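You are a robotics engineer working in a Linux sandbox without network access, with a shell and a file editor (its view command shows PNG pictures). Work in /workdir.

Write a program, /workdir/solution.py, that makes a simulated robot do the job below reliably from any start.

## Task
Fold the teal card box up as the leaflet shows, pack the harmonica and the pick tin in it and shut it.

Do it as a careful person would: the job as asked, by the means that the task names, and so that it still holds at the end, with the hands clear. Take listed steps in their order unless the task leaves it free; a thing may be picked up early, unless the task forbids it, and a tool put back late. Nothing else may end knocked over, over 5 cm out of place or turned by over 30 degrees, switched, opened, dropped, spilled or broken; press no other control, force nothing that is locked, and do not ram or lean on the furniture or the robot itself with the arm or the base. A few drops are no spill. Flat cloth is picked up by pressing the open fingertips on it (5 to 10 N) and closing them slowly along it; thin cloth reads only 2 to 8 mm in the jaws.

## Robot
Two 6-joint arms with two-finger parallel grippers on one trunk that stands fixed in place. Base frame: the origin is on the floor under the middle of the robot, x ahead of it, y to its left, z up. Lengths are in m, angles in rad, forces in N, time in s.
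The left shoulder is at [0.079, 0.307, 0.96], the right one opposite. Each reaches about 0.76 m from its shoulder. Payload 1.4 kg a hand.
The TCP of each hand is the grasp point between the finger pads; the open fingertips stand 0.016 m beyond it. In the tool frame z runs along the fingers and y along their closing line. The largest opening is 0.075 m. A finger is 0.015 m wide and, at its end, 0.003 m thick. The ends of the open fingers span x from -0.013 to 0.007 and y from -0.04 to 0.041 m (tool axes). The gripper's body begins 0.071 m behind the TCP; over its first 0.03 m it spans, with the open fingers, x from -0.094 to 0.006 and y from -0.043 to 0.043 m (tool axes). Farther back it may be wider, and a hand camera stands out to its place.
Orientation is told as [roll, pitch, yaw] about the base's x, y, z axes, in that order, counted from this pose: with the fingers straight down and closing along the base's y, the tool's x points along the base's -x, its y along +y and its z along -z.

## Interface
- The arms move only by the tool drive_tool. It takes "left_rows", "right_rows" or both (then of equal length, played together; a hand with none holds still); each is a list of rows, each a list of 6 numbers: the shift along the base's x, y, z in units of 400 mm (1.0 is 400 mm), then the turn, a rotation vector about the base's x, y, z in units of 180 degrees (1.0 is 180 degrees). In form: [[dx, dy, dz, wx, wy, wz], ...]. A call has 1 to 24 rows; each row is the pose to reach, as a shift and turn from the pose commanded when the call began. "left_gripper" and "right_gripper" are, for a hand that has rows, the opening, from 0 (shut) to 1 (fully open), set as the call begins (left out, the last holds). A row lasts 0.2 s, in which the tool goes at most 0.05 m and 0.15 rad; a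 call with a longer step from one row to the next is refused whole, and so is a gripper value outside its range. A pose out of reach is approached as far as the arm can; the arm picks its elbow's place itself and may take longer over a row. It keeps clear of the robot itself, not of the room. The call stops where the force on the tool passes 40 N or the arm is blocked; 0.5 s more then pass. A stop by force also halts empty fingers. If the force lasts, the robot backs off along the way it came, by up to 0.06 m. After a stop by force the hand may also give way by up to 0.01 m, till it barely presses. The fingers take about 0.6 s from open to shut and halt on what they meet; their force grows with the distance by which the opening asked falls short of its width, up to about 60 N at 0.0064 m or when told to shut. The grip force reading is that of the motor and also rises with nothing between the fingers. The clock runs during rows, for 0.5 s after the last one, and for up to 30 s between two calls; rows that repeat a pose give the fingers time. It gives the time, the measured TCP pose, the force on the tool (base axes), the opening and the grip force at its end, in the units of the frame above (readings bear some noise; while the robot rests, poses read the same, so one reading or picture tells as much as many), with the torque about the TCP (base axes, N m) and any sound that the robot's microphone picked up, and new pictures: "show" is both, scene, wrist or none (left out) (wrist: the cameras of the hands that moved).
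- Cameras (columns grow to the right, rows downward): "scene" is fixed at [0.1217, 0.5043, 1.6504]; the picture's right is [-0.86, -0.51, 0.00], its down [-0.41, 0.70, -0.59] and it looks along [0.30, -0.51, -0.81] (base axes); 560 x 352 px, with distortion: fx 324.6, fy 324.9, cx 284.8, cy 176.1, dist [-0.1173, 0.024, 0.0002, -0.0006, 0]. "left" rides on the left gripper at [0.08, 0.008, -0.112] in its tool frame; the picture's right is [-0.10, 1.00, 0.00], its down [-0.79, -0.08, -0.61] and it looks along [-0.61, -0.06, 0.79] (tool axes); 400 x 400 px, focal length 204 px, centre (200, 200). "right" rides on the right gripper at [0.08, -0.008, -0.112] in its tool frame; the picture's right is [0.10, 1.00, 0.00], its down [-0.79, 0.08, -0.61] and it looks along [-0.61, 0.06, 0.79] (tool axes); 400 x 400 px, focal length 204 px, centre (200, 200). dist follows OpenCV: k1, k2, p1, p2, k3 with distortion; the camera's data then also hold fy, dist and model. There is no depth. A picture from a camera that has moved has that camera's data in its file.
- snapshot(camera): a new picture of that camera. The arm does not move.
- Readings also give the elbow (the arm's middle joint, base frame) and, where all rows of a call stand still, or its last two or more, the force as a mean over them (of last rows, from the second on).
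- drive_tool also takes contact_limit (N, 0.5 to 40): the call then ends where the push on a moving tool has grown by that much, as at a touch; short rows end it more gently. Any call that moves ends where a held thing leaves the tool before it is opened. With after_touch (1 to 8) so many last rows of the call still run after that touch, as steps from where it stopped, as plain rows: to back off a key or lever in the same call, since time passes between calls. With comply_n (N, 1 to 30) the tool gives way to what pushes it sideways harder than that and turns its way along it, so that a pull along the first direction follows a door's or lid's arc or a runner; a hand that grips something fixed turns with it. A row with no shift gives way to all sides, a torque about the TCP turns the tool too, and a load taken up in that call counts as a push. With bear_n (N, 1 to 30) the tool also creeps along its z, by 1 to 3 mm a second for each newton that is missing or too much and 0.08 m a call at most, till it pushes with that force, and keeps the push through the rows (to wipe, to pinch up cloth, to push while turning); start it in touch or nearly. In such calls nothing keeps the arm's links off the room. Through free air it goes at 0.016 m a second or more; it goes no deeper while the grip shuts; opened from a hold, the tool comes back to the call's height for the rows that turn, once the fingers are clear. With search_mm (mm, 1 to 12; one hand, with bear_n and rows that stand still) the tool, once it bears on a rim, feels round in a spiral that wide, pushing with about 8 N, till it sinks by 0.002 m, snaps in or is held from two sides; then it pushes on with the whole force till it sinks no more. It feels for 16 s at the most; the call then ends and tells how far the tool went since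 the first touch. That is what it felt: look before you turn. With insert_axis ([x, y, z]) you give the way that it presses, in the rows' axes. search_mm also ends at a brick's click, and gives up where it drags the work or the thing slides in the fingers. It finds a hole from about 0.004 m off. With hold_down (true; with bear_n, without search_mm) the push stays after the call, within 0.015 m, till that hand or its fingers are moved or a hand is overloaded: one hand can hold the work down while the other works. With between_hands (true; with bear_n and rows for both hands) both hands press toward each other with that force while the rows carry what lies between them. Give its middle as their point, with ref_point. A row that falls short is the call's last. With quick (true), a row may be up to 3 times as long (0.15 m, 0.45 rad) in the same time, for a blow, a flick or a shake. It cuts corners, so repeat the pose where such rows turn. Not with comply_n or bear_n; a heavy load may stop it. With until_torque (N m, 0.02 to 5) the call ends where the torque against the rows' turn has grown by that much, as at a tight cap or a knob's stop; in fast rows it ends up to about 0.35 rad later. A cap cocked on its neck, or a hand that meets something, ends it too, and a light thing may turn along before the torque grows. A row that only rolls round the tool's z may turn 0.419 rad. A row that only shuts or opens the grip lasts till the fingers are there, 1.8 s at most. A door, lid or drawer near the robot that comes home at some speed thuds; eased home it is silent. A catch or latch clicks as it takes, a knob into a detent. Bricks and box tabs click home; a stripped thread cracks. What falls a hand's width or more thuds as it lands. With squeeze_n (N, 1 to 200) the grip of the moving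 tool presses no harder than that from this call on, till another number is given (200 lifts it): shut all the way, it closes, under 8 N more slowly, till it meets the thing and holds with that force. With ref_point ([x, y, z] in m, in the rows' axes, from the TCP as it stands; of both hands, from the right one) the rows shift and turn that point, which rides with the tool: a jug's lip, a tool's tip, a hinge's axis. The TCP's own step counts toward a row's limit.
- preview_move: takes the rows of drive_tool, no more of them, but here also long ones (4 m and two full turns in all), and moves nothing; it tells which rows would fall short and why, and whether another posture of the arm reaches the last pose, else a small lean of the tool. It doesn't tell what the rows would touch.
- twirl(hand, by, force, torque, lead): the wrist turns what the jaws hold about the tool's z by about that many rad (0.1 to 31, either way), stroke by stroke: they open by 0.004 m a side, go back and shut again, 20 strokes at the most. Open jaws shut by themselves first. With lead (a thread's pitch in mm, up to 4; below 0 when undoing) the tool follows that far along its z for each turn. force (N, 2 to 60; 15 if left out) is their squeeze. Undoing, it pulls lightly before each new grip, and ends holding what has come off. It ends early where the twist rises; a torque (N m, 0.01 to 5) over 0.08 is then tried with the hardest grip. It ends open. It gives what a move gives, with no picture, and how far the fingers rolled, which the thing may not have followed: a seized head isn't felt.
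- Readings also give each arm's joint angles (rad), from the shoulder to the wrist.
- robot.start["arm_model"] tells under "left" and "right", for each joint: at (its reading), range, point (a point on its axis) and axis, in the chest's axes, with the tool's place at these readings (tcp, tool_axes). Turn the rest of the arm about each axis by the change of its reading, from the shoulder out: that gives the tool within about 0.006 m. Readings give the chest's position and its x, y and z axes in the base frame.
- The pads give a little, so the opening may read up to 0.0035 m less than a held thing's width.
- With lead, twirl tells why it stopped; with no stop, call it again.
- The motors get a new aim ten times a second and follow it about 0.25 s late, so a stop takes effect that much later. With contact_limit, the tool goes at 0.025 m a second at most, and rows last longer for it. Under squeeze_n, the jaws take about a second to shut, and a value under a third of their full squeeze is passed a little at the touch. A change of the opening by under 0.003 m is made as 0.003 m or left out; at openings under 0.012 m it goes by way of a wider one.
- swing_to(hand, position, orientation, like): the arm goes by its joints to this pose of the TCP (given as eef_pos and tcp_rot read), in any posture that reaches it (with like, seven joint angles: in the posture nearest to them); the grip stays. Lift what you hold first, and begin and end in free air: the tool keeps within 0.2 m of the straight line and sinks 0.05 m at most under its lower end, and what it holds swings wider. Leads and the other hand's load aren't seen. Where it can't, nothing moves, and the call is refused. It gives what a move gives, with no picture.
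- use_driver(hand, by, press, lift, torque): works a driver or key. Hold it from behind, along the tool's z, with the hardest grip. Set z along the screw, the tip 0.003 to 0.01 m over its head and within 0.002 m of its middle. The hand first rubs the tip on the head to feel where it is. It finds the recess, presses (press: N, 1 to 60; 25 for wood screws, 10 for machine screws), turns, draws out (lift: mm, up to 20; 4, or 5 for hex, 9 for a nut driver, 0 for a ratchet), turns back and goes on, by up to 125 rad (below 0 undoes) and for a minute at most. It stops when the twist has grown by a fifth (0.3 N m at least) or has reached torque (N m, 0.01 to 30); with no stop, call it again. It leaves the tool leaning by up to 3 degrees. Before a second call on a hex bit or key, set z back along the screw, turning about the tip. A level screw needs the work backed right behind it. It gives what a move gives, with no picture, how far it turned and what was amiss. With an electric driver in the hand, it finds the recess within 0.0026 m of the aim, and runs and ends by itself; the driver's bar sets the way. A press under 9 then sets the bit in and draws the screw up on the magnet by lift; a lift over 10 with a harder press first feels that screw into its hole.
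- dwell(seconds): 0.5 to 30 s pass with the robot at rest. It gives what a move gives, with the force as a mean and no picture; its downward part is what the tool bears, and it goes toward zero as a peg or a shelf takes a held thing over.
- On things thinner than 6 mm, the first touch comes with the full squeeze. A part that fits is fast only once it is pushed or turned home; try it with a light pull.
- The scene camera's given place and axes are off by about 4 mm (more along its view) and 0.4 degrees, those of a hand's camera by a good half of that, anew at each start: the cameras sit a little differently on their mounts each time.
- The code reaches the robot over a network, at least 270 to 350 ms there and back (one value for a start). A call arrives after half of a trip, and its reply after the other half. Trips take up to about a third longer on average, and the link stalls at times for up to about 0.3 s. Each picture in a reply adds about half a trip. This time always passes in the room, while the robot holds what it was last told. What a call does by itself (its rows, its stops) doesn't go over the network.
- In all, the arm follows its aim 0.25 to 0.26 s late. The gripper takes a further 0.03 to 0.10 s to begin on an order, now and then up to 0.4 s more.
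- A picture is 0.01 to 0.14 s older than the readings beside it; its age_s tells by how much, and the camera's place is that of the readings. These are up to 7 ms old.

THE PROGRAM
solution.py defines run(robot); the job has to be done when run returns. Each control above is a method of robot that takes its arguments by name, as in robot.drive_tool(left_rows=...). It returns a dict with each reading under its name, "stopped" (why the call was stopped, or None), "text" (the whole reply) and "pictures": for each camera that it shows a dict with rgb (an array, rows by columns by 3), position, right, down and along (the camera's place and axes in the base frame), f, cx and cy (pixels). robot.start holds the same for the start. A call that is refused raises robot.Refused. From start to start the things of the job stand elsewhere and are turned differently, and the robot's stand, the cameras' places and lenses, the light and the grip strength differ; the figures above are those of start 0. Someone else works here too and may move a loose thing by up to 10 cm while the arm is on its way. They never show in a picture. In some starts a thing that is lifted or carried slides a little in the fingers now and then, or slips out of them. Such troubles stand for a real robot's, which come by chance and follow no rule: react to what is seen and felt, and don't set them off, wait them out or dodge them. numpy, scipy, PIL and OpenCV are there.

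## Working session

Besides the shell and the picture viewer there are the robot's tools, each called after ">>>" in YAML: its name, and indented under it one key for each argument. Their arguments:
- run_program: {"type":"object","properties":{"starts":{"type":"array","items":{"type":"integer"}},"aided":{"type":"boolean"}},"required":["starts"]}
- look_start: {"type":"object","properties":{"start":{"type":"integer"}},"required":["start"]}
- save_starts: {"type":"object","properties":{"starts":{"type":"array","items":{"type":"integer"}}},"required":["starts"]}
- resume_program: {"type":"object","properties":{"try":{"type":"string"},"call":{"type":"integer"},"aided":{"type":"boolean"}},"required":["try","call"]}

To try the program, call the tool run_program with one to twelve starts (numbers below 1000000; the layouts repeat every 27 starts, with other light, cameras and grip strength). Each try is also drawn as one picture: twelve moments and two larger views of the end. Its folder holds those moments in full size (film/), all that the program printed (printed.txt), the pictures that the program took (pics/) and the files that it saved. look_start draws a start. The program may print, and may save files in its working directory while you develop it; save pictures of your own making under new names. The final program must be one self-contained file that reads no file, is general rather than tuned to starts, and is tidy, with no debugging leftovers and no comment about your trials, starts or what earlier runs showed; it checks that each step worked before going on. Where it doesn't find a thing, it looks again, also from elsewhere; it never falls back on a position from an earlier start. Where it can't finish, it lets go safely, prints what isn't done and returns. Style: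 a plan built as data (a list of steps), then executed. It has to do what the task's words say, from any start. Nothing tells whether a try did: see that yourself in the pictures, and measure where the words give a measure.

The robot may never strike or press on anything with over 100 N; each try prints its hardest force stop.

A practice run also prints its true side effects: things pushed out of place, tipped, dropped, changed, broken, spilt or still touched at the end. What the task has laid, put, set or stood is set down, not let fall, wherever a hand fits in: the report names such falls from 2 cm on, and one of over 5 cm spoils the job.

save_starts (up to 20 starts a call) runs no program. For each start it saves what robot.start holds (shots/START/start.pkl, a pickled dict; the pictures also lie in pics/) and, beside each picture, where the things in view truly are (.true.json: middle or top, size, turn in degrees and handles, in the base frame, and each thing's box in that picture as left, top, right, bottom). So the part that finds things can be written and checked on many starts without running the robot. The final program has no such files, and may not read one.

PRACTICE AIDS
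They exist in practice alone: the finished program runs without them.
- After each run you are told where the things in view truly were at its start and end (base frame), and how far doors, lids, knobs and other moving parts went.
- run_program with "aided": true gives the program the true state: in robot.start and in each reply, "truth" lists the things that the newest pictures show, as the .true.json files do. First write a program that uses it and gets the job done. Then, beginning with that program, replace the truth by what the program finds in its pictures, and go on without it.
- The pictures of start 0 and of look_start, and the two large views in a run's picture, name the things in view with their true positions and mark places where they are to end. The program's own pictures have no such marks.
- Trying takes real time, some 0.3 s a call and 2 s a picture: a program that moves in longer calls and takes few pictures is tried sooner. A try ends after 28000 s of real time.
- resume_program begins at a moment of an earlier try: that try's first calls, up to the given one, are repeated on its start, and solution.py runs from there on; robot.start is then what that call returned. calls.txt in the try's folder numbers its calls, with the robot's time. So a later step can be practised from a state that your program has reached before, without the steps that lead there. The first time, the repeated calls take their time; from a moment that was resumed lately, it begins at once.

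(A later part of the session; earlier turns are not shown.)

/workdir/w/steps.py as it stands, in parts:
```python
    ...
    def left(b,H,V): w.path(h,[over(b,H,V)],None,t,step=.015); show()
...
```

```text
truly, at the end (base frame, m): teal card box wall top middle [0.382, -0.079, 0.799], turned to 86.7 degrees (shut 90.0, open 0.0); teal card box front wall middle [0.382, -0.082, 0.775], turned to 89.4 degrees (shut 90.0, open 0.0); teal card box lid flap middle [0.382, -0.071, 0.777], turned to 85.8 degrees (shut 90.0, open 0.0); teal card box inner wall middle [0.382, -0.075, 0.776], turned to 92.4 degrees (shut 90.0, open 0.0); teal card box lid middle [0.382, -0.018, 0.797], turned to 93.8 degrees (shut 90.0, open 0.0); teal card box back wall middle [0.382, 0.032, 0.775], turned to 87.4 degrees (shut 90.0, open 0.0); teal card box right side middle [0.469, -0.025, 0.775], turned to 89.4 degrees (shut 90.0, open 0.0); teal card box left side middle [0.295, -0.026, 0.775], turned to 89.4 degrees (shut 90.0, open 0.0); orange t-shirt middle [0.635, 0.319, 0.784], its own corners (two of the hem, then the upper outer ends) [[0.714, 0.323, 0.751], [0.644, 0.311, 0.751], [0.581, 0.414, 0.751], [0.688, 0.257, 0.751]], the middle of its top edge [0.554, 0.331, 0.76], 17% lying open; box leaflet middle [0.754, -0.181, 0.883], turned -104.0 degrees; red plug middle [0.512, -0.491, 0.757], turned 90.0 degrees
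truly, parts that move: teal card box right front ear turns from 90 (shut) to 0 (open) degrees: -0 at the start, -21.3 to 148.3 on the way, 89.6 at the end; teal card box inner wall turns from 90 (shut) to 0 (open) degrees: -0 at the start, -0 to 106.7 on the way, 92.4 at the end; teal card box wall top turns from 90 (shut) to 0 (open) degrees: -0 at the start, -0 to 89.4 on the way, 86.7 at the end; teal card box front wall turns from 90 (shut) to 0 (open) degrees: -0 at the start, -0 to 91.6 on the way, 89.4 at the end; teal card box right side turns from 90 (shut) to 0 (open) degrees: -0 at the start, -0 to 143.8 on the way, 89.4 at the end; teal card box right back ear turns from 90 (shut) to 0 (open) degrees: 0 at the start, -21.2 to 150.2 on the way, 89.4 at the end; teal card box left front ear turns from 90 (shut) to 0 (open) degrees: -0 at the start, -27.9 to 149.3 on the way, 89.6 at the end; teal card box back wall turns from 90 (shut) to 0 (open) degrees: -0 at the start, -0.6 to 90.5 on the way, 87.4 at the end
The box is folded, packed and shut.

start 253: the program ran to its end; ended at 625 s after 290 calls; force stops 0; side effects: none; picture: runs/112_start253/film.png
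truly, at the start (base frame, m): teal card box middle [0.359, 0.052, 0.751], turned -68.0 degrees; harmonica middle [0.432, 0.291, 0.76], turned -129.0 degrees; teal card box inside top [0.361, 0.053, 0.753], turned -68.0 degrees; pick tin middle [0.408, -0.26, 0.759], turned -81.0 degrees; teal card box right front ear middle [0.325, -0.081, 0.751], turned to -0.0 degrees (shut 90.0, open 0.0); teal card box inner wall middle [0.236, 0.001, 0.751], turned to -0.0 degrees (shut 90.0, open 0.0); teal card box wall top middle [0.26, 0.011, 0.751], turned to -0.0 degrees (shut 90.0, open 0.0); teal card box front wall middle [0.285, 0.021, 0.751], turned to -0.0 degrees (shut 90.0, open 0.0); teal card box right side middle [0.401, -0.05, 0.751], turned to -0.0 degrees (shut 90.0, open 0.0); teal card box left front ear middle [0.241, 0.122, 0.751], turned to -0.0 degrees (shut 90.0, open 0.0); teal card box right back ear middle [0.475, -0.019, 0.751], turned to 0.0 degrees (shut 90.0, open 0.0); teal card box left side middle [0.317, 0.154, 0.751], turned to -0.0 degrees (shut 90.0, open 0.0); teal card box back wall middle [0.433, 0.083, 0.751], turned to -0.0 degrees (shut 90.0, open 0.0); teal card box left back ear middle [0.391, 0.184, 0.751], turned to 0.0 degrees (shut 90.0, open 0.0); teal card box right lid wing middle [0.543, 0.021, 0.751], turned to 0.0 degrees (shut 90.0, open 0.0); teal card box lid middle [0.503, 0.111, 0.751], turned to -0.0 degrees (shut 90.0, open 0.0)
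truly, at the end (base frame, m): teal card box wall top middle [0.365, -0.079, 0.799], turned to 85.5 degrees (shut 90.0, open 0.0); teal card box front wall middle [0.365, -0.082, 0.775], turned to 89.4 degrees (shut 90.0, open 0.0); teal card box inner wall middle [0.365, -0.075, 0.776], turned to 93.6 degrees (shut 90.0, open 0.0); teal card box lid flap middle [0.365, -0.071, 0.777], turned to 85.7 degrees (shut 90.0, open 0.0); teal card box lid middle [0.364, -0.018, 0.797], turned to 93.9 degrees (shut 90.0, open 0.0); teal card box back wall middle [0.364, 0.032, 0.775], turned to 87.4 degrees (shut 90.0, open 0.0); teal card box right side middle [0.451, -0.024, 0.775], turned to 89.4 degrees (shut 90.0, open 0.0); teal card box left lid wing middle [0.283, -0.022, 0.78], turned to 93.3 degrees (shut 90.0, open 0.0); teal card box left side middle [0.278, -0.027, 0.775], turned to 89.4 degrees (shut 90.0, open 0.0); box leaflet middle [0.774, 0.021, 0.883], turned -90.0 degrees; orange t-shirt middle [0.634, 0.369, 0.784], its own corners (two of the hem, then the upper outer ends) [[0.714, 0.374, 0.751], [0.643, 0.361, 0.751], [0.581, 0.464, 0.751], [0.688, 0.308, 0.751]], the middle of its top edge [0.554, 0.381, 0.76], 17% lying open; red plug middle [0.512, -0.441, 0.757], turned 90.0 degrees
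truly, parts that move: teal card box right front ear turns from 90 (shut) to 0 (open) degrees: -0 at the start, -25.5 to 149.2 on the way, 89.6 at the end; teal card box inner wall turns from 90 (shut) to 0 (open) degrees: -0 at the start, -0 to 107 on the way, 93.6 at the end; teal card box wall top turns from 90 (shut) to 0 (open) degrees: -0 at the start, -0 to 89.6 on the way, 85.5 at the end; teal card box front wall turns from 90 (shut) to 0 (open) degrees: -0 at the start, -0 to 91.6 on the way, 89.4 at the end; teal card box right side turns from 90 (shut) to 0 (open) degrees: -0 at the start, -0 to 145.4 on the way, 89.4 at the end; teal card box left front ear turns from 90 (shut) to 0 (open) degrees: -0 at the start, -26.3 to 149 on the way, 89.6 at the end; teal card box right back ear turns from 90 (shut) to 0 (open) degrees: 0 at the start, -25.4 to 148 on the way, 89.4 at the end; teal card box left side turns from 90 (shut) to 0 (open) degrees: -0 at the start, -0.1 to 145.6 on the way, 89.4 at the end
The box is folded, packed and shut.

start 255: the program ran to its end; ended at 641 s after 299 calls; force stops 1, the hardest at 40 N; side effects: none; picture: runs/112_start255/film.png
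truly, at the start (base frame, m): teal card box middle [0.479, 0.043, 0.751], turned -84.0 degrees; harmonica middle [0.532, 0.288, 0.76], turned 143.0 degrees; teal card box inside top [0.481, 0.043, 0.753], turned -84.0 degrees; pick tin middle [0.535, -0.269, 0.759], turned -92.0 degrees; teal card box right front ear middle [0.408, -0.075, 0.751], turned to -0.0 degrees (shut 90.0, open 0.0); teal card box inner wall middle [0.346, 0.03, 0.751], turned to -0.0 degrees (shut 90.0, open 0.0); teal card box wall top middle [0.373, 0.032, 0.751], turned to -0.0 degrees (shut 90.0, open 0.0); teal card box front wall middle [0.399, 0.035, 0.751], turned to -0.0 degrees (shut 90.0, open 0.0); teal card box right side middle [0.49, -0.066, 0.751], turned to -0.0 degrees (shut 90.0, open 0.0); teal card box right back ear middle [0.57, -0.058, 0.751], turned to 0.0 degrees (shut 90.0, open 0.0); teal card box left front ear middle [0.386, 0.144, 0.751], turned to -0.0 degrees (shut 90.0, open 0.0); teal card box back wall middle [0.559, 0.051, 0.751], turned to -0.0 degrees (shut 90.0, open 0.0); teal card box left side middle [0.468, 0.153, 0.751], turned to -0.0 degrees (shut 90.0, open 0.0); teal card box right lid wing middle [0.646, -0.039, 0.751], turned to 0.0 degrees (shut 90.0, open 0.0); teal card box left back ear middle [0.547, 0.161, 0.751], turned to 0.0 degrees (shut 90.0, open 0.0); teal card box lid middle [0.634, 0.059, 0.751], turned to -0.0 degrees (shut 90.0, open 0.0)
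truly, at the end (base frame, m): teal card box wall top middle [0.389, -0.079, 0.799], turned to 88.4 degrees (shut 90.0, open 0.0); teal card box front wall middle [0.389, -0.082, 0.775], turned to 89.4 degrees (shut 90.0, open 0.0); teal card box inner wall middle [0.389, -0.075, 0.776], turned to 90.7 degrees (shut 90.0, open 0.0); teal card box lid flap middle [0.389, -0.07, 0.775], turned to 84.7 degrees (shut 90.0, open 0.0); teal card box lid middle [0.388, -0.018, 0.796], turned to 94.9 degrees (shut 90.0, open 0.0); teal card box back wall middle [0.387, 0.032, 0.775], turned to 87.5 degrees (shut 90.0, open 0.0); teal card box right side middle [0.475, -0.024, 0.775], turned to 89.7 degrees (shut 90.0, open 0.0); teal card box left side middle [0.301, -0.026, 0.775], turned to 89.7 degrees (shut 90.0, open 0.0); orange t-shirt middle [0.734, 0.369, 0.784], its own corners (two of the hem, then the upper outer ends) [[0.814, 0.374, 0.751], [0.743, 0.361, 0.751], [0.681, 0.464, 0.751], [0.788, 0.308, 0.751]], the middle of its top edge [0.654, 0.381, 0.76], 17% lying open
truly, parts that move: teal card box right front ear turns from 90 (shut) to 0 (open) degrees: -0 at the start, -17.9 to 148.1 on the way, 89.6 at the end; teal card box inner wall turns from 90 (shut) to 0 (open) degrees: -0 at the start, -0 to 107.9 on the way, 90.7 at the end; teal card box wall top turns from 90 (shut) to 0 (open) degrees: -0 at the start, -0.1 to 98.4 on the way, 88.4 at the end; teal card box front wall turns from 90 (shut) to 0 (open) degrees: -0 at the start, -0 to 92.3 on the way, 89.4 at the end; teal card box right side turns from 90 (shut) to 0 (open) degrees: -0 at the start, -0 to 142.6 on the way, 89.7 at the end; teal card box right back ear turns from 90 (shut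) to 0 (open) degrees: 0 at the start, -17.8 to 150 on the way, 89.4 at the end; teal card box left front ear turns from 90 (shut) to 0 (open) degrees: -0 at the start, -19.6 to 148.3 on the way, 89.6 at the end; teal card box back wall turns from 90 (shut) to 0 (open) degrees: -0 at the start, -0.5 to 90.5 on the way, 87.5 at the end
The box is folded, packed and shut.

start 256: the program ran to its end; ended at 751 s after 363 calls; force stops 1, the hardest at 40 N; side effects: none; picture: runs/112_start256/film.png
truly, at the start (base frame, m): teal card box middle [0.462, 0.068, 0.751], turned 92.0 degrees; harmonica middle [0.412, 0.285, 0.76], turned -137.0 degrees; teal card box inside top [0.46, 0.068, 0.753], turned 92.0 degrees; pick tin middle [0.436, -0.197, 0.759], turned -93.0 degrees; teal card box right back ear middle [0.377, 0.174, 0.751], turned to 0.0 degrees (shut 90.0, open 0.0); teal card box right lid wing middle [0.3, 0.16, 0.751], turned to 0.0 degrees (shut 90.0, open 0.0); teal card box left lid wing middle [0.308, -0.038, 0.751], turned to 0.0 degrees (shut 90.0, open 0.0); teal card box right side middle [0.457, 0.178, 0.751], turned to -0.0 degrees (shut 90.0, open 0.0); teal card box left back ear middle [0.387, -0.046, 0.751], turned to 0.0 degrees (shut 90.0, open 0.0); teal card box lid flap middle [0.236, 0.058, 0.751], turned to -0.0 degrees (shut 90.0, open 0.0); teal card box lid middle [0.307, 0.061, 0.751], turned to -0.0 degrees (shut 90.0, open 0.0); teal card box back wall middle [0.381, 0.064, 0.751], turned to -0.0 degrees (shut 90.0, open 0.0); teal card box right front ear middle [0.539, 0.181, 0.751], turned to -0.0 degrees (shut 90.0, open 0.0); teal card box left side middle [0.466, -0.042, 0.751], turned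 to -0.0 degrees (shut 90.0, open 0.0); teal card box front wall middle [0.542, 0.071, 0.751], turned to -0.0 degrees (shut 90.0, open 0.0); teal card box wall top middle [0.569, 0.072, 0.751], turned to -0.0 degrees (shut 90.0, open 0.0)
truly, at the end (base frame, m): teal card box wall top middle [0.398, -0.07, 0.799], turned to 87.9 degrees (shut 90.0, open 0.0); teal card box front wall middle [0.398, -0.073, 0.775], turned to 89.4 degrees (shut 90.0, open 0.0); teal card box inner wall middle [0.398, -0.066, 0.776], turned to 91.2 degrees (shut 90.0, open 0.0); teal card box lid flap middle [0.398, -0.062, 0.776], turned to 85.2 degrees (shut 90.0, open 0.0); teal card box back wall middle [0.398, 0.041, 0.775], turned to 87.4 degrees (shut 90.0, open 0.0); teal card box lid middle [0.398, -0.009, 0.797], turned to 94.4 degrees (shut 90.0, open 0.0); teal card box right side middle [0.484, -0.016, 0.775], turned to 89.6 degrees (shut 90.0, open 0.0); teal card box left side middle [0.311, -0.017, 0.775], turned to 89.6 degrees (shut 90.0, open 0.0); red plug middle [0.562, -0.391, 0.757], turned 90.0 degrees; box leaflet middle [0.845, 0.001, 0.883], turned -109.0 degrees; red plug middle [0.562, -0.433, 0.757], turned 90.0 degrees; orange t-shirt middle [0.684, 0.419, 0.784], its own corners (two of the hem, then the upper outer ends) [[0.764, 0.424, 0.751], [0.693, 0.411, 0.751], [0.631, 0.514, 0.751], [0.738, 0.358, 0.751]], the middle of its top edge [0.604, 0.431, 0.76], 17% lying open; green plug middle [0.562, -0.474, 0.757], turned 90.0 degrees
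truly, parts that move: teal card box right back ear turns from 90 (shut) to 0 (open) degrees: 0 at the start, -68.9 to 148.4 on the way, 89.4 at the end; teal card box right lid wing turns from 90 (shut) to 0 (open) degrees: 0 at the start, -0.2 to 172 on the way, 92.3 at the end; teal card box left lid wing turns from 90 (shut) to 0 (open) degrees: 0 at the start, 0 to 172 on the way, 92.5 at the end; teal card box right side turns from 90 (shut) to 0 (open) degrees: -0 at the start, -0 to 158 on the way, 89.6 at the end; teal card box left back ear turns from 90 (shut) to 0 (open) degrees: 0 at the start, -24.8 to 147.5 on the way, 89.4 at the end; teal card box lid flap turns from 90 (shut) to 0 (open) degrees: -0 at the start, -0 to 113.6 on the way, 85.2 at the end; teal card box lid turns from 90 (shut) to 0 (open) degrees: -0 at the start, -1.5 to 94.4 on the way, 94.4 at the end; teal card box back wall turns from 90 (shut) to 0 (open) degrees: -0 at the start, -0.8 to 90.5 on the way, 87.4 at the end
The box is folded, packed and shut.

start 259: the program ran to its end; ended at 691 s after 316 calls; force stops 0; side effects: none; picture: runs/112_start259/film.png
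truly, at the start (base frame, m): teal card box middle [0.442, -0.027, 0.751], turned -10.0 degrees; harmonica middle [0.465, 0.302, 0.76], turned 9.0 degrees; teal card box inside top [0.442, -0.025, 0.753], turned -10.0 degrees; pick tin middle [0.485, -0.234, 0.759], turned -88.0 degrees; teal card box left back ear middle [0.348, 0.071, 0.751], turned to 0.0 degrees (shut 90.0, open 0.0); teal card box left lid wing middle [0.372, 0.146, 0.751], turned to 0.0 degrees (shut 90.0, open 0.0); teal card box inner wall middle [0.419, -0.158, 0.751], turned to -0.0 degrees (shut 90.0, open 0.0); teal card box wall top middle [0.424, -0.132, 0.751], turned to -0.0 degrees (shut 90.0, open 0.0); teal card box left front ear middle [0.32, -0.089, 0.751], turned to -0.0 degrees (shut 90.0, open 0.0); teal card box front wall middle [0.428, -0.106, 0.751], turned to -0.0 degrees (shut 90.0, open 0.0); teal card box left side middle [0.334, -0.008, 0.751], turned to -0.0 degrees (shut 90.0, open 0.0); teal card box back wall middle [0.456, 0.052, 0.751], turned to -0.0 degrees (shut 90.0, open 0.0); teal card box lid middle [0.469, 0.126, 0.751], turned to -0.0 degrees (shut 90.0, open 0.0); teal card box lid flap middle [0.481, 0.196, 0.751], turned to 0.0 degrees (shut 90.0, open 0.0); teal card box right front ear middle [0.536, -0.127, 0.751], turned to -0.0 degrees (shut 90.0, open 0.0); teal card box right side middle [0.551, -0.046, 0.751], turned to -0.0 degrees (shut 90.0, open 0.0)
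truly, at the end (base frame, m): teal card box middle [0.385, -0.02, 0.751], turned 0.0 degrees; teal card box wall top middle [0.384, -0.073, 0.799], turned to 86.3 degrees (shut 90.0, open 0.0); teal card box front wall middle [0.384, -0.077, 0.775], turned to 89.4 degrees (shut 90.0, open 0.0); teal card box lid flap middle [0.384, -0.065, 0.778], turned to 86.1 degrees (shut 90.0, open 0.0); teal card box inner wall middle [0.384, -0.069, 0.776], turned to 92.8 degrees (shut 90.0, open 0.0); teal card box lid middle [0.385, -0.013, 0.798], turned to 93.5 degrees (shut 90.0, open 0.0); teal card box back wall middle [0.385, 0.038, 0.775], turned to 87.4 degrees (shut 90.0, open 0.0); teal card box right side middle [0.471, -0.02, 0.775], turned to 89.4 degrees (shut 90.0, open 0.0); teal card box left side middle [0.298, -0.019, 0.775], turned to 89.4 degrees (shut 90.0, open 0.0); red plug middle [0.562, -0.433, 0.757], turned 90.0 degrees; box leaflet middle [0.862, 0.051, 0.883], turned -101.0 degrees; orange t-shirt middle [0.685, 0.419, 0.784], its own corners (two of the hem, then the upper outer ends) [[0.764, 0.423, 0.751], [0.694, 0.411, 0.751], [0.631, 0.514, 0.751], [0.738, 0.357, 0.751]], the middle of its top edge [0.604, 0.431, 0.76], 17% lying open
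truly, parts that move: teal card box left back ear turns from 90 (shut) to 0 (open) degrees: 0 at the start, -28 to 150 on the way, 89.4 at the end; teal card box left lid wing turns from 90 (shut) to 0 (open) degrees: 0 at the start, -0.1 to 172 on the way, 93.6 at the end; teal card box inner wall turns from 90 (shut) to 0 (open) degrees: -0 at the start, -0 to 110.5 on the way, 92.8 at the end; teal card box wall top turns from 90 (shut) to 0 (open) degrees: -0 at the start, -0 to 96.2 on the way, 86.3 at the end; teal card box left front ear turns from 90 (shut) to 0 (open) degrees: -0 at the start, -28.1 to 148.5 on the way, 89.6 at the end; teal card box front wall turns from 90 (shut) to 0 (open) degrees: -0 at the start, -0 to 91.9 on the way, 89.4 at the end; teal card box left side turns from 90 (shut) to 0 (open) degrees: -0 at the start, -0 to 146.8 on the way, 89.4 at the end; teal card box back wall turns from 90 (shut) to 0 (open) degrees: -0 at the start, -0.2 to 90.5 on the way, 87.4 at the end
pack the harmonica: stopped in row 5 (left hand): the held thing left the tool; the commanded pose is now the measured one
The box is folded, packed and shut.

start 262: the program ran to its end; ended at 660 s after 319 calls; force stops 0; side effects: none; picture: runs/112_start262/film.png
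truly, at the start (base frame, m): teal card box middle [0.467, -0.079, 0.751], turned -60.0 degrees; harmonica middle [0.425, 0.218, 0.76], turned 114.0 degrees; teal card box inside top [0.468, -0.078, 0.753], turned -60.0 degrees; pick tin middle [0.457, -0.28, 0.759], turned -85.0 degrees; teal card box left side middle [0.411, 0.017, 0.751], turned to -0.0 degrees (shut 90.0, open 0.0); teal card box left front ear middle [0.34, -0.025, 0.751], turned to -0.0 degrees (shut 90.0, open 0.0); teal card box left back ear middle [0.48, 0.056, 0.751], turned to 0.0 degrees (shut 90.0, open 0.0); teal card box front wall middle [0.397, -0.119, 0.751], turned to -0.0 degrees (shut 90.0, open 0.0); teal card box wall top middle [0.374, -0.133, 0.751], turned to -0.0 degrees (shut 90.0, open 0.0); teal card box left lid wing middle [0.553, 0.086, 0.751], turned to 0.0 degrees (shut 90.0, open 0.0); teal card box inner wall middle [0.351, -0.146, 0.751], turned to -0.0 degrees (shut 90.0, open 0.0); teal card box back wall middle [0.536, -0.038, 0.751], turned to -0.0 degrees (shut 90.0, open 0.0); teal card box lid middle [0.601, -0.001, 0.751], turned to -0.0 degrees (shut 90.0, open 0.0); teal card box right side middle [0.522, -0.174, 0.751], turned to -0.0 degrees (shut 90.0, open 0.0); teal card box right front ear middle [0.451, -0.215, 0.751], turned to -0.0 degrees (shut 90.0, open 0.0); teal card box lid flap middle [0.662, 0.035, 0.751], turned to 0.0 degrees (shut 90.0, open 0.0)
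truly, at the end (base frame, m): teal card box wall top middle [0.387, -0.076, 0.799], turned to 87.5 degrees (shut 90.0, open 0.0); teal card box front wall middle [0.387, -0.079, 0.775], turned to 89.4 degrees (shut 90.0, open 0.0); teal card box lid flap middle [0.387, -0.068, 0.777], turned to 85.7 degrees (shut 90.0, open 0.0); teal card box inner wall middle [0.387, -0.072, 0.776], turned to 91.6 degrees (shut 90.0, open 0.0); teal card box lid middle [0.388, -0.015, 0.797], turned to 93.9 degrees (shut 90.0, open 0.0); teal card box back wall middle [0.389, 0.035, 0.775], turned to 87.4 degrees (shut 90.0, open 0.0); teal card box right side middle [0.474, -0.024, 0.775], turned to 89.6 degrees (shut 90.0, open 0.0); teal card box left side middle [0.301, -0.021, 0.775], turned to 89.5 degrees (shut 90.0, open 0.0); box leaflet middle [0.807, -0.042, 0.883], turned -94.0 degrees; orange t-shirt middle [0.685, 0.369, 0.784], its own corners (two of the hem, then the upper outer ends) [[0.764, 0.373, 0.751], [0.694, 0.361, 0.751], [0.631, 0.464, 0.751], [0.738, 0.307, 0.751]], the middle of its top edge [0.604, 0.381, 0.76], 17% lying open
truly, parts that move: teal card box left side turns from 90 (shut) to 0 (open) degrees: -0 at the start, -0 to 145.8 on the way, 89.5 at the end; teal card box left front ear turns from 90 (shut) to 0 (open) degrees: -0 at the start, -26.7 to 148.8 on the way, 89.6 at the end; teal card box left back ear turns from 90 (shut) to 0 (open) degrees: 0 at the start, -26.7 to 149.7 on the way, 89.4 at the end; teal card box front wall turns from 90 (shut) to 0 (open) degrees: -0 at the start, -0 to 92.1 on the way, 89.4 at the end; teal card box wall top turns from 90 (shut) to 0 (open) degrees: -0 at the start, -0 to 98.3 on the way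, 87.5 at the end; teal card box left lid wing turns from 90 (shut) to 0 (open) degrees: 0 at the start, -0.1 to 172 on the way, 92.5 at the end; teal card box inner wall turns from 90 (shut) to 0 (open) degrees: -0 at the start, -0 to 109.9 on the way, 91.6 at the end; teal card box back wall turns from 90 (shut) to 0 (open) degrees: -0 at the start, -0.5 to 90.5 on the way, 87.4 at the end
pack the harmonica: the fingers missed the harmonica
The box is folded, packed and shut.

start 263: the program ran to its end; ended at 723 s after 346 calls; force stops 0; side effects: none; picture: runs/112_start263/film.png
truly, at the start (base frame, m): teal card box middle [0.441, 0.037, 0.751], turned 76.0 degrees; harmonica middle [0.457, 0.349, 0.76], turned -30.0 degrees; teal card box inside top [0.439, 0.037, 0.753], turned 76.0 degrees; pick tin middle [0.433, -0.193, 0.759], turned -54.0 degrees; red plug middle [0.562, -0.433, 0.757], turned 90.0 degrees; green plug middle [0.562, -0.474, 0.757], turned 90.0 degrees; red plug middle [0.562, -0.391, 0.757], turned 90.0 degrees; green plug middle [0.562, -0.516, 0.757], turned 90.0 degrees; teal card box right lid wing middle [0.311, 0.171, 0.751], turned to 0.0 degrees (shut 90.0, open 0.0); synthesizer tune knob middle [0.658, -0.596, 0.814], turned to 135.0 degrees (shut 0.0, open 270.0); teal card box left back ear middle [0.337, -0.051, 0.751], turned to 0.0 degrees (shut 90.0, open 0.0); teal card box left side middle [0.414, -0.07, 0.751], turned to 0.0 degrees (shut 90.0, open 0.0); patch synthesizer middle [0.602, -0.68, 0.779], turned -90.0 degrees
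truly, at the end (base frame, m): teal card box wall top middle [0.385, -0.077, 0.799], turned to 87.4 degrees (shut 90.0, open 0.0); teal card box front wall middle [0.385, -0.08, 0.775], turned to 89.4 degrees (shut 90.0, open 0.0); teal card box lid flap middle [0.385, -0.069, 0.777], turned to 85.8 degrees (shut 90.0, open 0.0); teal card box inner wall middle [0.385, -0.073, 0.776], turned to 91.7 degrees (shut 90.0, open 0.0); teal card box lid middle [0.385, -0.016, 0.797], turned to 93.8 degrees (shut 90.0, open 0.0); teal card box back wall middle [0.385, 0.034, 0.775], turned to 87.4 degrees (shut 90.0, open 0.0); teal card box right side middle [0.471, -0.023, 0.775], turned to 89.5 degrees (shut 90.0, open 0.0); teal card box left lid wing middle [0.303, -0.019, 0.78], turned to 92.3 degrees (shut 90.0, open 0.0); teal card box left side middle [0.298, -0.024, 0.775], turned to 89.5 degrees (shut 90.0, open 0.0); red plug middle [0.562, -0.391, 0.757], turned 90.0 degrees; red plug middle [0.562, -0.433, 0.757], turned 90.0 degrees; box leaflet middle [0.845, 0.013, 0.883], turned -107.0 degrees; green plug middle [0.562, -0.474, 0.757], turned 90.0 degrees; orange t-shirt middle [0.684, 0.419, 0.784], its own corners (two of the hem, then the upper outer ends) [[0.764, 0.424, 0.751], [0.693, 0.411, 0.751], [0.631, 0.514, 0.751], [0.738, 0.358, 0.751]], the middle of its top edge [0.604, 0.431, 0.76], 17% lying open
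truly, parts that move: teal card box right lid wing turns from 90 (shut) to 0 (open) degrees: 0 at the start, 0 to 172 on the way, 92.4 at the end; synthesizer tune knob turns from 0 (shut) to 270 (open) degrees: 135 at the start, 135 to 135 on the way, 135 at the end; teal card box left back ear turns from 90 (shut) to 0 (open) degrees: 0 at the start, -22.3 to 150.4 on the way, 89.4 at the end; teal card box left side turns from 90 (shut) to 0 (open) degrees: 0 at the start, -0.1 to 144.2 on the way, 89.5 at the end; teal card box right back ear turns from 90 (shut) to 0 (open) degrees: 0 at the start, -22.5 to 146.9 on the way, 89.4 at the end; teal card box right side turns from 90 (shut) to 0 (open) degrees: -0 at the start, -0 to 144.2 on the way, 89.5 at the end; teal card box back wall turns from 90 (shut) to 0 (open) degrees: -0 at the start, -0.3 to 90.5 on the way, 87.4 at the end; teal card box right front ear turns from 90 (shut) to 0 (open) degrees: -0 at the start, -22.5 to 148.7 on the way, 89.6 at the end
clear the pick tin away: the fingers missed the pick tin
The box is folded, packed and shut.

start 266: the program ran to its end; ended at 654 s after 310 calls; force stops 0; side effects: none; picture: runs/112_start266/film.png
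truly, at the start (base frame, m): teal card box middle [0.456, -0.101, 0.751], turned -128.0 degrees; harmonica middle [0.431, 0.197, 0.76], turned 81.0 degrees; teal card box inside top [0.457, -0.102, 0.753], turned -128.0 degrees; pick tin middle [0.431, -0.306, 0.759], turned -97.0 degrees; teal card box right side middle [0.388, -0.188, 0.751], turned to -0.0 degrees (shut 90.0, open 0.0); teal card box right front ear middle [0.323, -0.137, 0.751], turned to -0.0 degrees (shut 90.0, open 0.0); teal card box right back ear middle [0.451, -0.236, 0.751], turned to 0.0 degrees (shut 90.0, open 0.0); teal card box front wall middle [0.392, -0.052, 0.751], turned to -0.0 degrees (shut 90.0, open 0.0); teal card box wall top middle [0.371, -0.035, 0.751], turned to -0.0 degrees (shut 90.0, open 0.0); teal card box right lid wing middle [0.52, -0.275, 0.751], turned to 0.0 degrees (shut 90.0, open 0.0); teal card box inner wall middle [0.35, -0.019, 0.751], turned to -0.0 degrees (shut 90.0, open 0.0); teal card box back wall middle [0.519, -0.15, 0.751], turned to -0.0 degrees (shut 90.0, open 0.0); teal card box lid middle [0.578, -0.196, 0.751], turned to -0.0 degrees (shut 90.0, open 0.0); teal card box left side middle [0.523, -0.013, 0.751], turned to -0.0 degrees (shut 90.0, open 0.0); teal card box left front ear middle [0.458, 0.037, 0.751], turned to -0.0 degrees (shut 90.0, open 0.0); teal card box left back ear middle [0.586, -0.062, 0.751], turned to 0.0 degrees (shut 90.0, open 0.0)
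truly, at the end (base frame, m): teal card box wall top middle [0.388, -0.079, 0.799], turned to 85.2 degrees (shut 90.0, open 0.0); teal card box front wall middle [0.388, -0.082, 0.775], turned to 89.4 degrees (shut 90.0, open 0.0); teal card box inner wall middle [0.388, -0.075, 0.776], turned to 93.9 degrees (shut 90.0, open 0.0); teal card box lid flap middle [0.388, -0.071, 0.777], turned to 85.7 degrees (shut 90.0, open 0.0); teal card box lid middle [0.388, -0.018, 0.797], turned to 93.9 degrees (shut 90.0, open 0.0); teal card box back wall middle [0.389, 0.032, 0.775], turned to 87.4 degrees (shut 90.0, open 0.0); teal card box right side middle [0.475, -0.026, 0.775], turned to 89.4 degrees (shut 90.0, open 0.0); teal card box left side middle [0.302, -0.024, 0.775], turned to 89.4 degrees (shut 90.0, open 0.0); orange t-shirt middle [0.685, 0.319, 0.784], its own corners (two of the hem, then the upper outer ends) [[0.764, 0.323, 0.751], [0.694, 0.311, 0.751], [0.631, 0.414, 0.751], [0.738, 0.257, 0.751]], the middle of its top edge [0.604, 0.331, 0.76], 17% lying open; box leaflet middle [0.852, -0.02, 0.883], turned -76.0 degrees
truly, parts that move: teal card box right side turns from 90 (shut) to 0 (open) degrees: -0 at the start, -0.1 to 145.5 on the way, 89.4 at the end; teal card box right front ear turns from 90 (shut) to 0 (open) degrees: -0 at the start, -26 to 148.2 on the way, 89.6 at the end; teal card box right back ear turns from 90 (shut) to 0 (open) degrees: 0 at the start, -26 to 150.2 on the way, 89.4 at the end; teal card box front wall turns from 90 (shut) to 0 (open) degrees: -0 at the start, -0 to 91.8 on the way, 89.4 at the end; teal card box wall top turns from 90 (shut) to 0 (open) degrees: -0 at the start, -0 to 96.1 on the way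, 85.2 at the end; teal card box right lid wing turns from 90 (shut) to 0 (open) degrees: 0 at the start, 0 to 172 on the way, 92.7 at the end; teal card box inner wall turns from 90 (shut) to 0 (open) degrees: -0 at the start, -0 to 108.8 on the way, 93.9 at the end; teal card box back wall turns from 90 (shut) to 0 (open) degrees: -0 at the start, -0.6 to 90.5 on the way, 87.4 at the end
The box is folded, packed and shut.

start 269: the program ran to its end; ended at 627 s after 298 calls; force stops 0; side effects: none; picture: runs/112_start269/film.png
truly, at the start (base frame, m): teal card box middle [0.406, -0.078, 0.751], turned -110.0 degrees; harmonica middle [0.462, 0.17, 0.76], turned 80.0 degrees; teal card box inside top [0.407, -0.079, 0.753], turned -110.0 degrees; pick tin middle [0.482, -0.313, 0.759], turned -58.0 degrees; teal card box right side middle [0.368, -0.182, 0.751], turned to -0.0 degrees (shut 90.0, open 0.0); teal card box right front ear middle [0.291, -0.154, 0.751], turned to -0.0 degrees (shut 90.0, open 0.0); teal card box right back ear middle [0.443, -0.209, 0.751], turned to 0.0 degrees (shut 90.0, open 0.0); teal card box front wall middle [0.33, -0.051, 0.751], turned to -0.0 degrees (shut 90.0, open 0.0); teal card box wall top middle [0.305, -0.042, 0.751], turned to -0.0 degrees (shut 90.0, open 0.0); teal card box inner wall middle [0.28, -0.033, 0.751], turned to -0.0 degrees (shut 90.0, open 0.0); teal card box right lid wing middle [0.521, -0.225, 0.751], turned to 0.0 degrees (shut 90.0, open 0.0); teal card box back wall middle [0.481, -0.105, 0.751], turned to -0.0 degrees (shut 90.0, open 0.0); teal card box lid middle [0.552, -0.131, 0.751], turned to -0.0 degrees (shut 90.0, open 0.0); teal card box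 left side middle [0.443, 0.025, 0.751], turned to -0.0 degrees (shut 90.0, open 0.0); teal card box left front ear middle [0.365, 0.053, 0.751], turned to -0.0 degrees (shut 90.0, open 0.0); teal card box left back ear middle [0.518, -0.002, 0.751], turned to 0.0 degrees (shut 90.0, open 0.0)
truly, at the end (base frame, m): teal card box wall top middle [0.386, -0.087, 0.799], turned to 86.6 degrees (shut 90.0, open 0.0); teal card box front wall middle [0.386, -0.09, 0.775], turned to 89.4 degrees (shut 90.0, open 0.0); teal card box lid flap middle [0.387, -0.078, 0.777], turned to 85.8 degrees (shut 90.0, open 0.0); teal card box inner wall middle [0.386, -0.083, 0.776], turned to 92.5 degrees (shut 90.0, open 0.0); teal card box lid middle [0.388, -0.026, 0.797], turned to 93.9 degrees (shut 90.0, open 0.0); teal card box back wall middle [0.39, 0.024, 0.775], turned to 87.4 degrees (shut 90.0, open 0.0); teal card box right side middle [0.475, -0.036, 0.775], turned to 89.5 degrees (shut 90.0, open 0.0); teal card box left side middle [0.301, -0.03, 0.775], turned to 89.5 degrees (shut 90.0, open 0.0); box leaflet middle [0.815, 0.022, 0.883], turned -89.0 degrees; orange t-shirt middle [0.685, 0.319, 0.784], its own corners (two of the hem, then the upper outer ends) [[0.764, 0.323, 0.751], [0.694, 0.311, 0.751], [0.631, 0.414, 0.751], [0.738, 0.257, 0.751]], the middle of its top edge [0.604, 0.331, 0.76], 17% lying open
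truly, parts that move: teal card box right side turns from 90 (shut) to 0 (open) degrees: -0 at the start, -0 to 144.2 on the way, 89.5 at the end; teal card box right front ear turns from 90 (shut) to 0 (open) degrees: -0 at the start, -22.4 to 149.1 on the way, 89.6 at the end; teal card box right back ear turns from 90 (shut) to 0 (open) degrees: 0 at the start, -22.4 to 149.9 on the way, 89.4 at the end; teal card box front wall turns from 90 (shut) to 0 (open) degrees: -0 at the start, -0 to 91.8 on the way, 89.4 at the end; teal card box wall top turns from 90 (shut) to 0 (open) degrees: -0 at the start, -0 to 91.4 on the way, 86.6 at the end; teal card box inner wall turns from 90 (shut) to 0 (open) degrees: -0 at the start, -0 to 108.5 on the way, 92.5 at the end; teal card box right lid wing turns from 90 (shut) to 0 (open) degrees: 0 at the start, 0 to 172 on the way, 92.8 at the end; teal card box back wall turns from 90 (shut) to 0 (open) degrees: -0 at the start, -0.6 to 90.5 on the way, 87.4 at the end
The box is folded, packed and shut.
```

```bash
cd /workdir; cat > v/fin.py <<'E'
import glob,cv2,numpy as np,sys
rows=[]
for d in sorted(glob.glob(f'/workdir/runs/{sys.argv[1]}_*')):
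    L=sorted(glob.glob(d+'/pics/*left.png')); ims=[]
    for f in (L[-3],L[-1]) if len(sys.argv)<3 else (L[-2],L[-1]):
        im=cv2.imread(f)[:230,50:380]; im=cv2.resize(im,(264,184)); ims.append(im)
    cv2.putText(ims[0],d[-3:],(3,16),0,.6,(0,255,255),2); rows.append(np.hstack(ims))
while len(rows)%3: rows.append(rows[0]*0)
cv2.imwrite('/workdir/v/m.png',np.vstack([np.hstack(rows[i:i+3]) for i in range(0,len(rows),3)]))
E
python3 v/fin.py 112; for s in 248 255 256; do grep -n -i "stop\|limit" runs/112_start$s/calls.txt | cut -c1-200 | head -3; done; head -5 runs/112_start256/calls.txt | cut -c1-200
```

```text
1 1.2 s swing_to
2 2.5 s swing_to
3 4.2 s drive_tool
4 4.5 s snapshot
5 5.0 s snapshot
```

View /workdir/v/m.png

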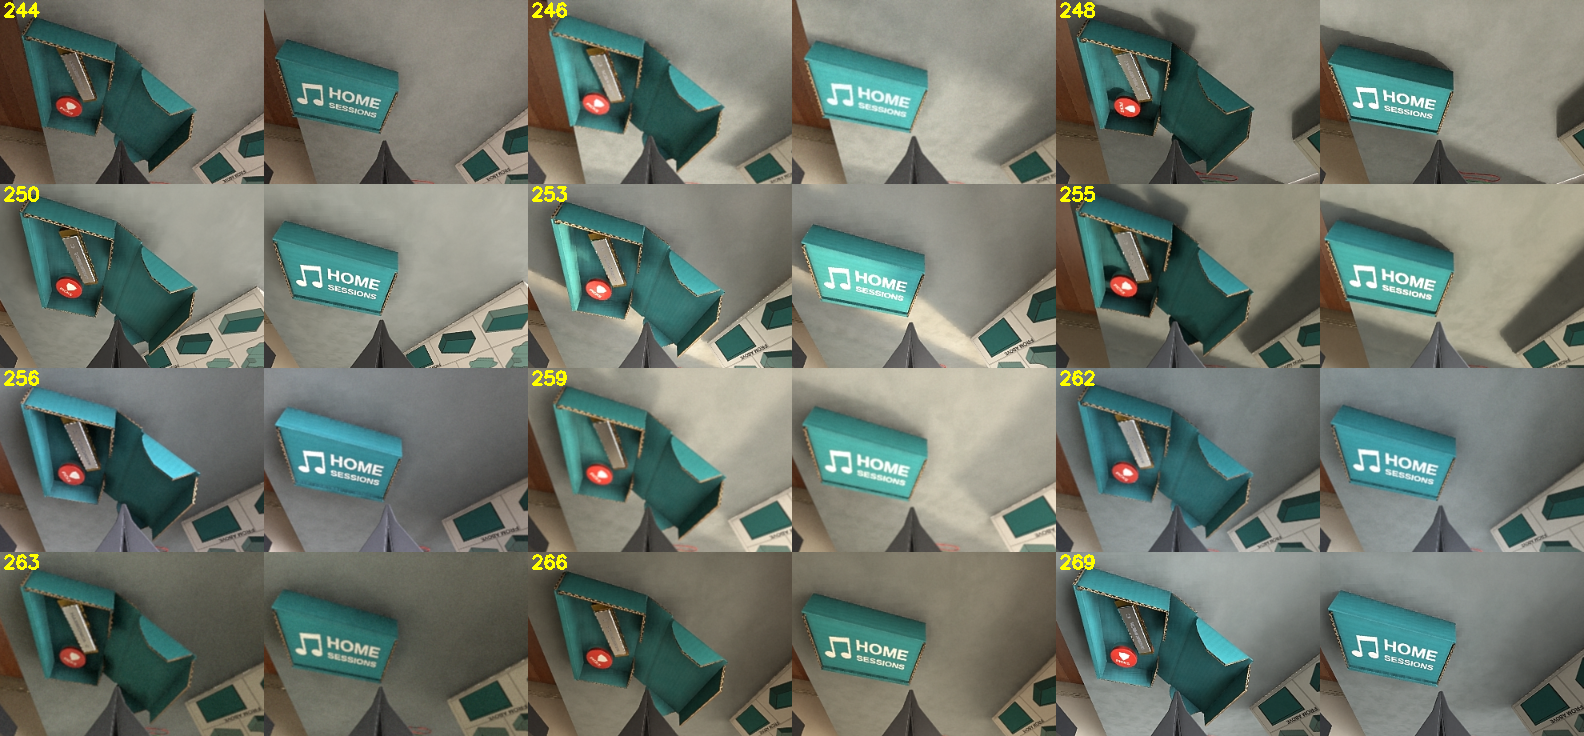

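>>> run_program:
  starts: [270,272,274,276,278,281,284,285,287,291,292,295]

```text
start 270: the program ran to its end; ended at 665 s after 312 calls; force stops 0; side effects: none; picture: runs/113_start270/film.png
truly, at the start (base frame, m): teal card box middle [0.449, -0.129, 0.751], turned -131.0 degrees; harmonica middle [0.522, 0.126, 0.76], turned -89.0 degrees; teal card box inside top [0.451, -0.13, 0.753], turned -131.0 degrees; pick tin middle [0.477, -0.379, 0.759], turned -96.0 degrees; teal card box right back ear middle [0.438, -0.264, 0.751], turned to 0.0 degrees (shut 90.0, open 0.0); teal card box right side middle [0.377, -0.212, 0.751], turned to -0.0 degrees (shut 90.0, open 0.0); teal card box right lid wing middle [0.504, -0.307, 0.751], turned to 0.0 degrees (shut 90.0, open 0.0); teal card box right front ear middle [0.315, -0.158, 0.751], turned to -0.0 degrees (shut 90.0, open 0.0)
truly, at the end (base frame, m): teal card box wall top middle [0.381, -0.08, 0.799], turned to 86.0 degrees (shut 90.0, open 0.0); teal card box front wall middle [0.381, -0.084, 0.775], turned to 89.4 degrees (shut 90.0, open 0.0); teal card box inner wall middle [0.381, -0.076, 0.776], turned to 93.1 degrees (shut 90.0, open 0.0); teal card box lid flap middle [0.381, -0.072, 0.777], turned to 85.6 degrees (shut 90.0, open 0.0); teal card box lid middle [0.381, -0.02, 0.797], turned to 94.1 degrees (shut 90.0, open 0.0); teal card box back wall middle [0.38, 0.031, 0.775], turned to 87.4 degrees (shut 90.0, open 0.0); teal card box right side middle [0.468, -0.026, 0.775], turned to 89.5 degrees (shut 90.0, open 0.0); teal card box left side middle [0.294, -0.028, 0.775], turned to 89.5 degrees (shut 90.0, open 0.0); orange t-shirt middle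 [0.735, 0.269, 0.784], its own corners (two of the hem, then the upper outer ends) [[0.814, 0.273, 0.751], [0.744, 0.261, 0.751], [0.681, 0.364, 0.751], [0.788, 0.207, 0.751]], the middle of its top edge [0.654, 0.281, 0.76], 17% lying open; box leaflet middle [0.844, -0.051, 0.883], turned -92.0 degrees
truly, parts that move: teal card box right back ear turns from 90 (shut) to 0 (open) degrees: 0 at the start, -27 to 149.8 on the way, 89.4 at the end; teal card box right side turns from 90 (shut) to 0 (open) degrees: -0 at the start, -0.1 to 145.9 on the way, 89.5 at the end; teal card box right lid wing turns from 90 (shut) to 0 (open) degrees: 0 at the start, 0 to 172 on the way, 93 at the end; teal card box right front ear turns from 90 (shut) to 0 (open) degrees: -0 at the start, -27 to 148.7 on the way, 89.6 at the end; teal card box left front ear turns from 90 (shut) to 0 (open) degrees: -0 at the start, -25.1 to 148.4 on the way, 89.6 at the end; teal card box inner wall turns from 90 (shut) to 0 (open) degrees: -0 at the start, -0 to 107.6 on the way, 93.1 at the end; teal card box left side turns from 90 (shut) to 0 (open) degrees: -0 at the start, -0 to 145.2 on the way, 89.5 at the end; teal card box front wall turns from 90 (shut) to 0 (open) degrees: -0 at the start, -0 to 91.6 on the way, 89.4 at the end
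The box is folded, packed and shut.

start 272: the program ran to its end; ended at 647 s after 308 calls; force stops 0; side effects: none; picture: runs/113_start272/film.png
truly, at the start (base frame, m): teal card box middle [0.443, -0.044, 0.751], turned -142.0 degrees; harmonica middle [0.459, 0.218, 0.76], turned 85.0 degrees; teal card box inside top [0.444, -0.046, 0.753], turned -142.0 degrees; pick tin middle [0.456, -0.331, 0.759], turned -96.0 degrees; teal card box right side middle [0.356, -0.112, 0.751], turned to -0.0 degrees (shut 90.0, open 0.0); teal card box right front ear middle [0.305, -0.046, 0.751], turned to -0.0 degrees (shut 90.0, open 0.0); teal card box right back ear middle [0.405, -0.175, 0.751], turned to 0.0 degrees (shut 90.0, open 0.0); teal card box right lid wing middle [0.461, -0.23, 0.751], turned to 0.0 degrees (shut 90.0, open 0.0); teal card box front wall middle [0.394, 0.019, 0.751], turned to -0.0 degrees (shut 90.0, open 0.0); teal card box back wall middle [0.492, -0.108, 0.751], turned to -0.0 degrees (shut 90.0, open 0.0); teal card box wall top middle [0.377, 0.04, 0.751], turned to -0.0 degrees (shut 90.0, open 0.0); teal card box inner wall middle [0.361, 0.061, 0.751], turned to -0.0 degrees (shut 90.0, open 0.0); teal card box lid middle [0.538, -0.167, 0.751], turned to -0.0 degrees (shut 90.0, open 0.0); teal card box left side middle [0.53, 0.023, 0.751], turned to -0.0 degrees (shut 90.0, open 0.0); teal card box lid flap middle [0.581, -0.223, 0.751], turned to 0.0 degrees (shut 90.0, open 0.0); teal card box left front ear middle [0.479, 0.088, 0.751], turned to -0.0 degrees (shut 90.0, open 0.0)
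truly, at the end (base frame, m): teal card box wall top middle [0.39, -0.08, 0.799], turned to 87.8 degrees (shut 90.0, open 0.0); teal card box front wall middle [0.39, -0.084, 0.775], turned to 89.4 degrees (shut 90.0, open 0.0); teal card box lid flap middle [0.39, -0.072, 0.777], turned to 85.8 degrees (shut 90.0, open 0.0); teal card box inner wall middle [0.39, -0.077, 0.776], turned to 91.3 degrees (shut 90.0, open 0.0); teal card box lid middle [0.391, -0.02, 0.797], turned to 93.8 degrees (shut 90.0, open 0.0); teal card box back wall middle [0.392, 0.031, 0.775], turned to 87.4 degrees (shut 90.0, open 0.0); teal card box right side middle [0.477, -0.029, 0.775], turned to 89.4 degrees (shut 90.0, open 0.0); teal card box left lid wing middle [0.31, -0.021, 0.78], turned to 92.7 degrees (shut 90.0, open 0.0); teal card box left side middle [0.304, -0.025, 0.775], turned to 89.4 degrees (shut 90.0, open 0.0); orange t-shirt middle [0.685, 0.319, 0.784], its own corners (two of the hem, then the upper outer ends) [[0.764, 0.323, 0.751], [0.694, 0.311, 0.751], [0.631, 0.414, 0.751], [0.738, 0.257, 0.751]], the middle of its top edge [0.604, 0.331, 0.76], 17% lying open; box leaflet middle [0.807, -0.211, 0.883], turned -97.0 degrees
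truly, parts that move: teal card box right side turns from 90 (shut) to 0 (open) degrees: -0 at the start, -0.1 to 145.1 on the way, 89.4 at the end; teal card box right front ear turns from 90 (shut) to 0 (open) degrees: -0 at the start, -24.7 to 146 on the way, 89.6 at the end; teal card box right back ear turns from 90 (shut) to 0 (open) degrees: 0 at the start, -24.7 to 149 on the way, 89.4 at the end; teal card box right lid wing turns from 90 (shut) to 0 (open) degrees: 0 at the start, 0 to 172 on the way, 92.9 at the end; teal card box front wall turns from 90 (shut) to 0 (open) degrees: -0 at the start, -0 to 92.7 on the way, 89.4 at the end; teal card box back wall turns from 90 (shut) to 0 (open) degrees: -0 at the start, -1 to 90.5 on the way, 87.4 at the end; teal card box wall top turns from 90 (shut) to 0 (open) degrees: -0 at the start, -0 to 98.4 on the way, 87.8 at the end; teal card box inner wall turns from 90 (shut) to 0 (open) degrees: -0 at the start, -0 to 108.2 on the way, 91.3 at the end
The box is folded, packed and shut.

start 274: the program ran to its end; ended at 721 s after 336 calls; force stops 0; side effects: none; picture: runs/113_start274/film.png
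truly, at the start (base frame, m): teal card box middle [0.408, -0.1, 0.751], turned -115.0 degrees; harmonica middle [0.434, 0.149, 0.76], turned -122.0 degrees; teal card box inside top [0.41, -0.1, 0.753], turned -115.0 degrees; pick tin middle [0.441, -0.326, 0.759], turned -82.0 degrees; teal card box right side middle [0.362, -0.2, 0.751], turned to -0.0 degrees (shut 90.0, open 0.0); teal card box right back ear middle [0.435, -0.233, 0.751], turned to 0.0 degrees (shut 90.0, open 0.0); teal card box inner wall middle [0.287, -0.044, 0.751], turned to -0.0 degrees (shut 90.0, open 0.0); teal card box wall top middle [0.311, -0.055, 0.751], turned to -0.0 degrees (shut 90.0, open 0.0); teal card box left front ear middle [0.379, 0.035, 0.751], turned to -0.0 degrees (shut 90.0, open 0.0); teal card box right front ear middle [0.288, -0.165, 0.751], turned to -0.0 degrees (shut 90.0, open 0.0); teal card box front wall middle [0.335, -0.066, 0.751], turned to -0.0 degrees (shut 90.0, open 0.0); teal card box right lid wing middle [0.51, -0.256, 0.751], turned to 0.0 degrees (shut 90.0, open 0.0); teal card box back wall middle [0.481, -0.133, 0.751], turned to -0.0 degrees (shut 90.0, open 0.0); teal card box left side middle [0.454, 0.0, 0.751], turned to -0.0 degrees (shut 90.0, open 0.0); teal card box lid middle [0.549, -0.165, 0.751], turned to -0.0 degrees (shut 90.0, open 0.0); teal card box lid flap middle [0.613, -0.194, 0.751], turned to 0.0 degrees (shut 90.0, open 0.0)
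truly, at the end (base frame, m): teal card box middle [0.39, -0.019, 0.751], turned 0.0 degrees; teal card box wall top middle [0.39, -0.073, 0.799], turned to 86.7 degrees (shut 90.0, open 0.0); teal card box front wall middle [0.39, -0.076, 0.775], turned to 89.4 degrees (shut 90.0, open 0.0); teal card box lid flap middle [0.39, -0.065, 0.777], turned to 86.6 degrees (shut 90.0, open 0.0); teal card box inner wall middle [0.39, -0.069, 0.776], turned to 92.4 degrees (shut 90.0, open 0.0); teal card box lid middle [0.39, -0.013, 0.797], turned to 93.2 degrees (shut 90.0, open 0.0); teal card box back wall middle [0.39, 0.038, 0.775], turned to 88.0 degrees (shut 90.0, open 0.0); teal card box right side middle [0.477, -0.019, 0.775], turned to 89.4 degrees (shut 90.0, open 0.0); teal card box left side middle [0.303, -0.019, 0.775], turned to 89.4 degrees (shut 90.0, open 0.0); orange t-shirt middle [0.685, 0.319, 0.784], its own corners (two of the hem, then the upper outer ends) [[0.764, 0.323, 0.751], [0.694, 0.311, 0.751], [0.631, 0.414, 0.751], [0.738, 0.257, 0.751]], the middle of its top edge [0.604, 0.331, 0.76], 17% lying open; box leaflet middle [0.786, -0.051, 0.883], turned -94.0 degrees
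truly, parts that move: teal card box right side turns from 90 (shut) to 0 (open) degrees: -0 at the start, -0.1 to 144.5 on the way, 89.4 at the end; teal card box right back ear turns from 90 (shut) to 0 (open) degrees: 0 at the start, -23.2 to 150 on the way, 89.4 at the end; teal card box inner wall turns from 90 (shut) to 0 (open) degrees: -0 at the start, -0 to 109.4 on the way, 92.4 at the end; teal card box wall top turns from 90 (shut) to 0 (open) degrees: -0 at the start, -0 to 97.1 on the way, 86.7 at the end; teal card box left front ear turns from 90 (shut) to 0 (open) degrees: -0 at the start, -20.8 to 148.1 on the way, 89.6 at the end; teal card box right front ear turns from 90 (shut) to 0 (open) degrees: -0 at the start, -23.3 to 147.6 on the way, 89.6 at the end; teal card box front wall turns from 90 (shut) to 0 (open) degrees: -0 at the start, -0 to 92.1 on the way, 89.4 at the end; teal card box right lid wing turns from 90 (shut) to 0 (open) degrees: 0 at the start, 0 to 172 on the way, 93.7 at the end
The box is folded, packed and shut.

start 276: the program ran to its end; ended at 668 s after 315 calls; force stops 0; side effects: none; picture: runs/113_start276/film.png
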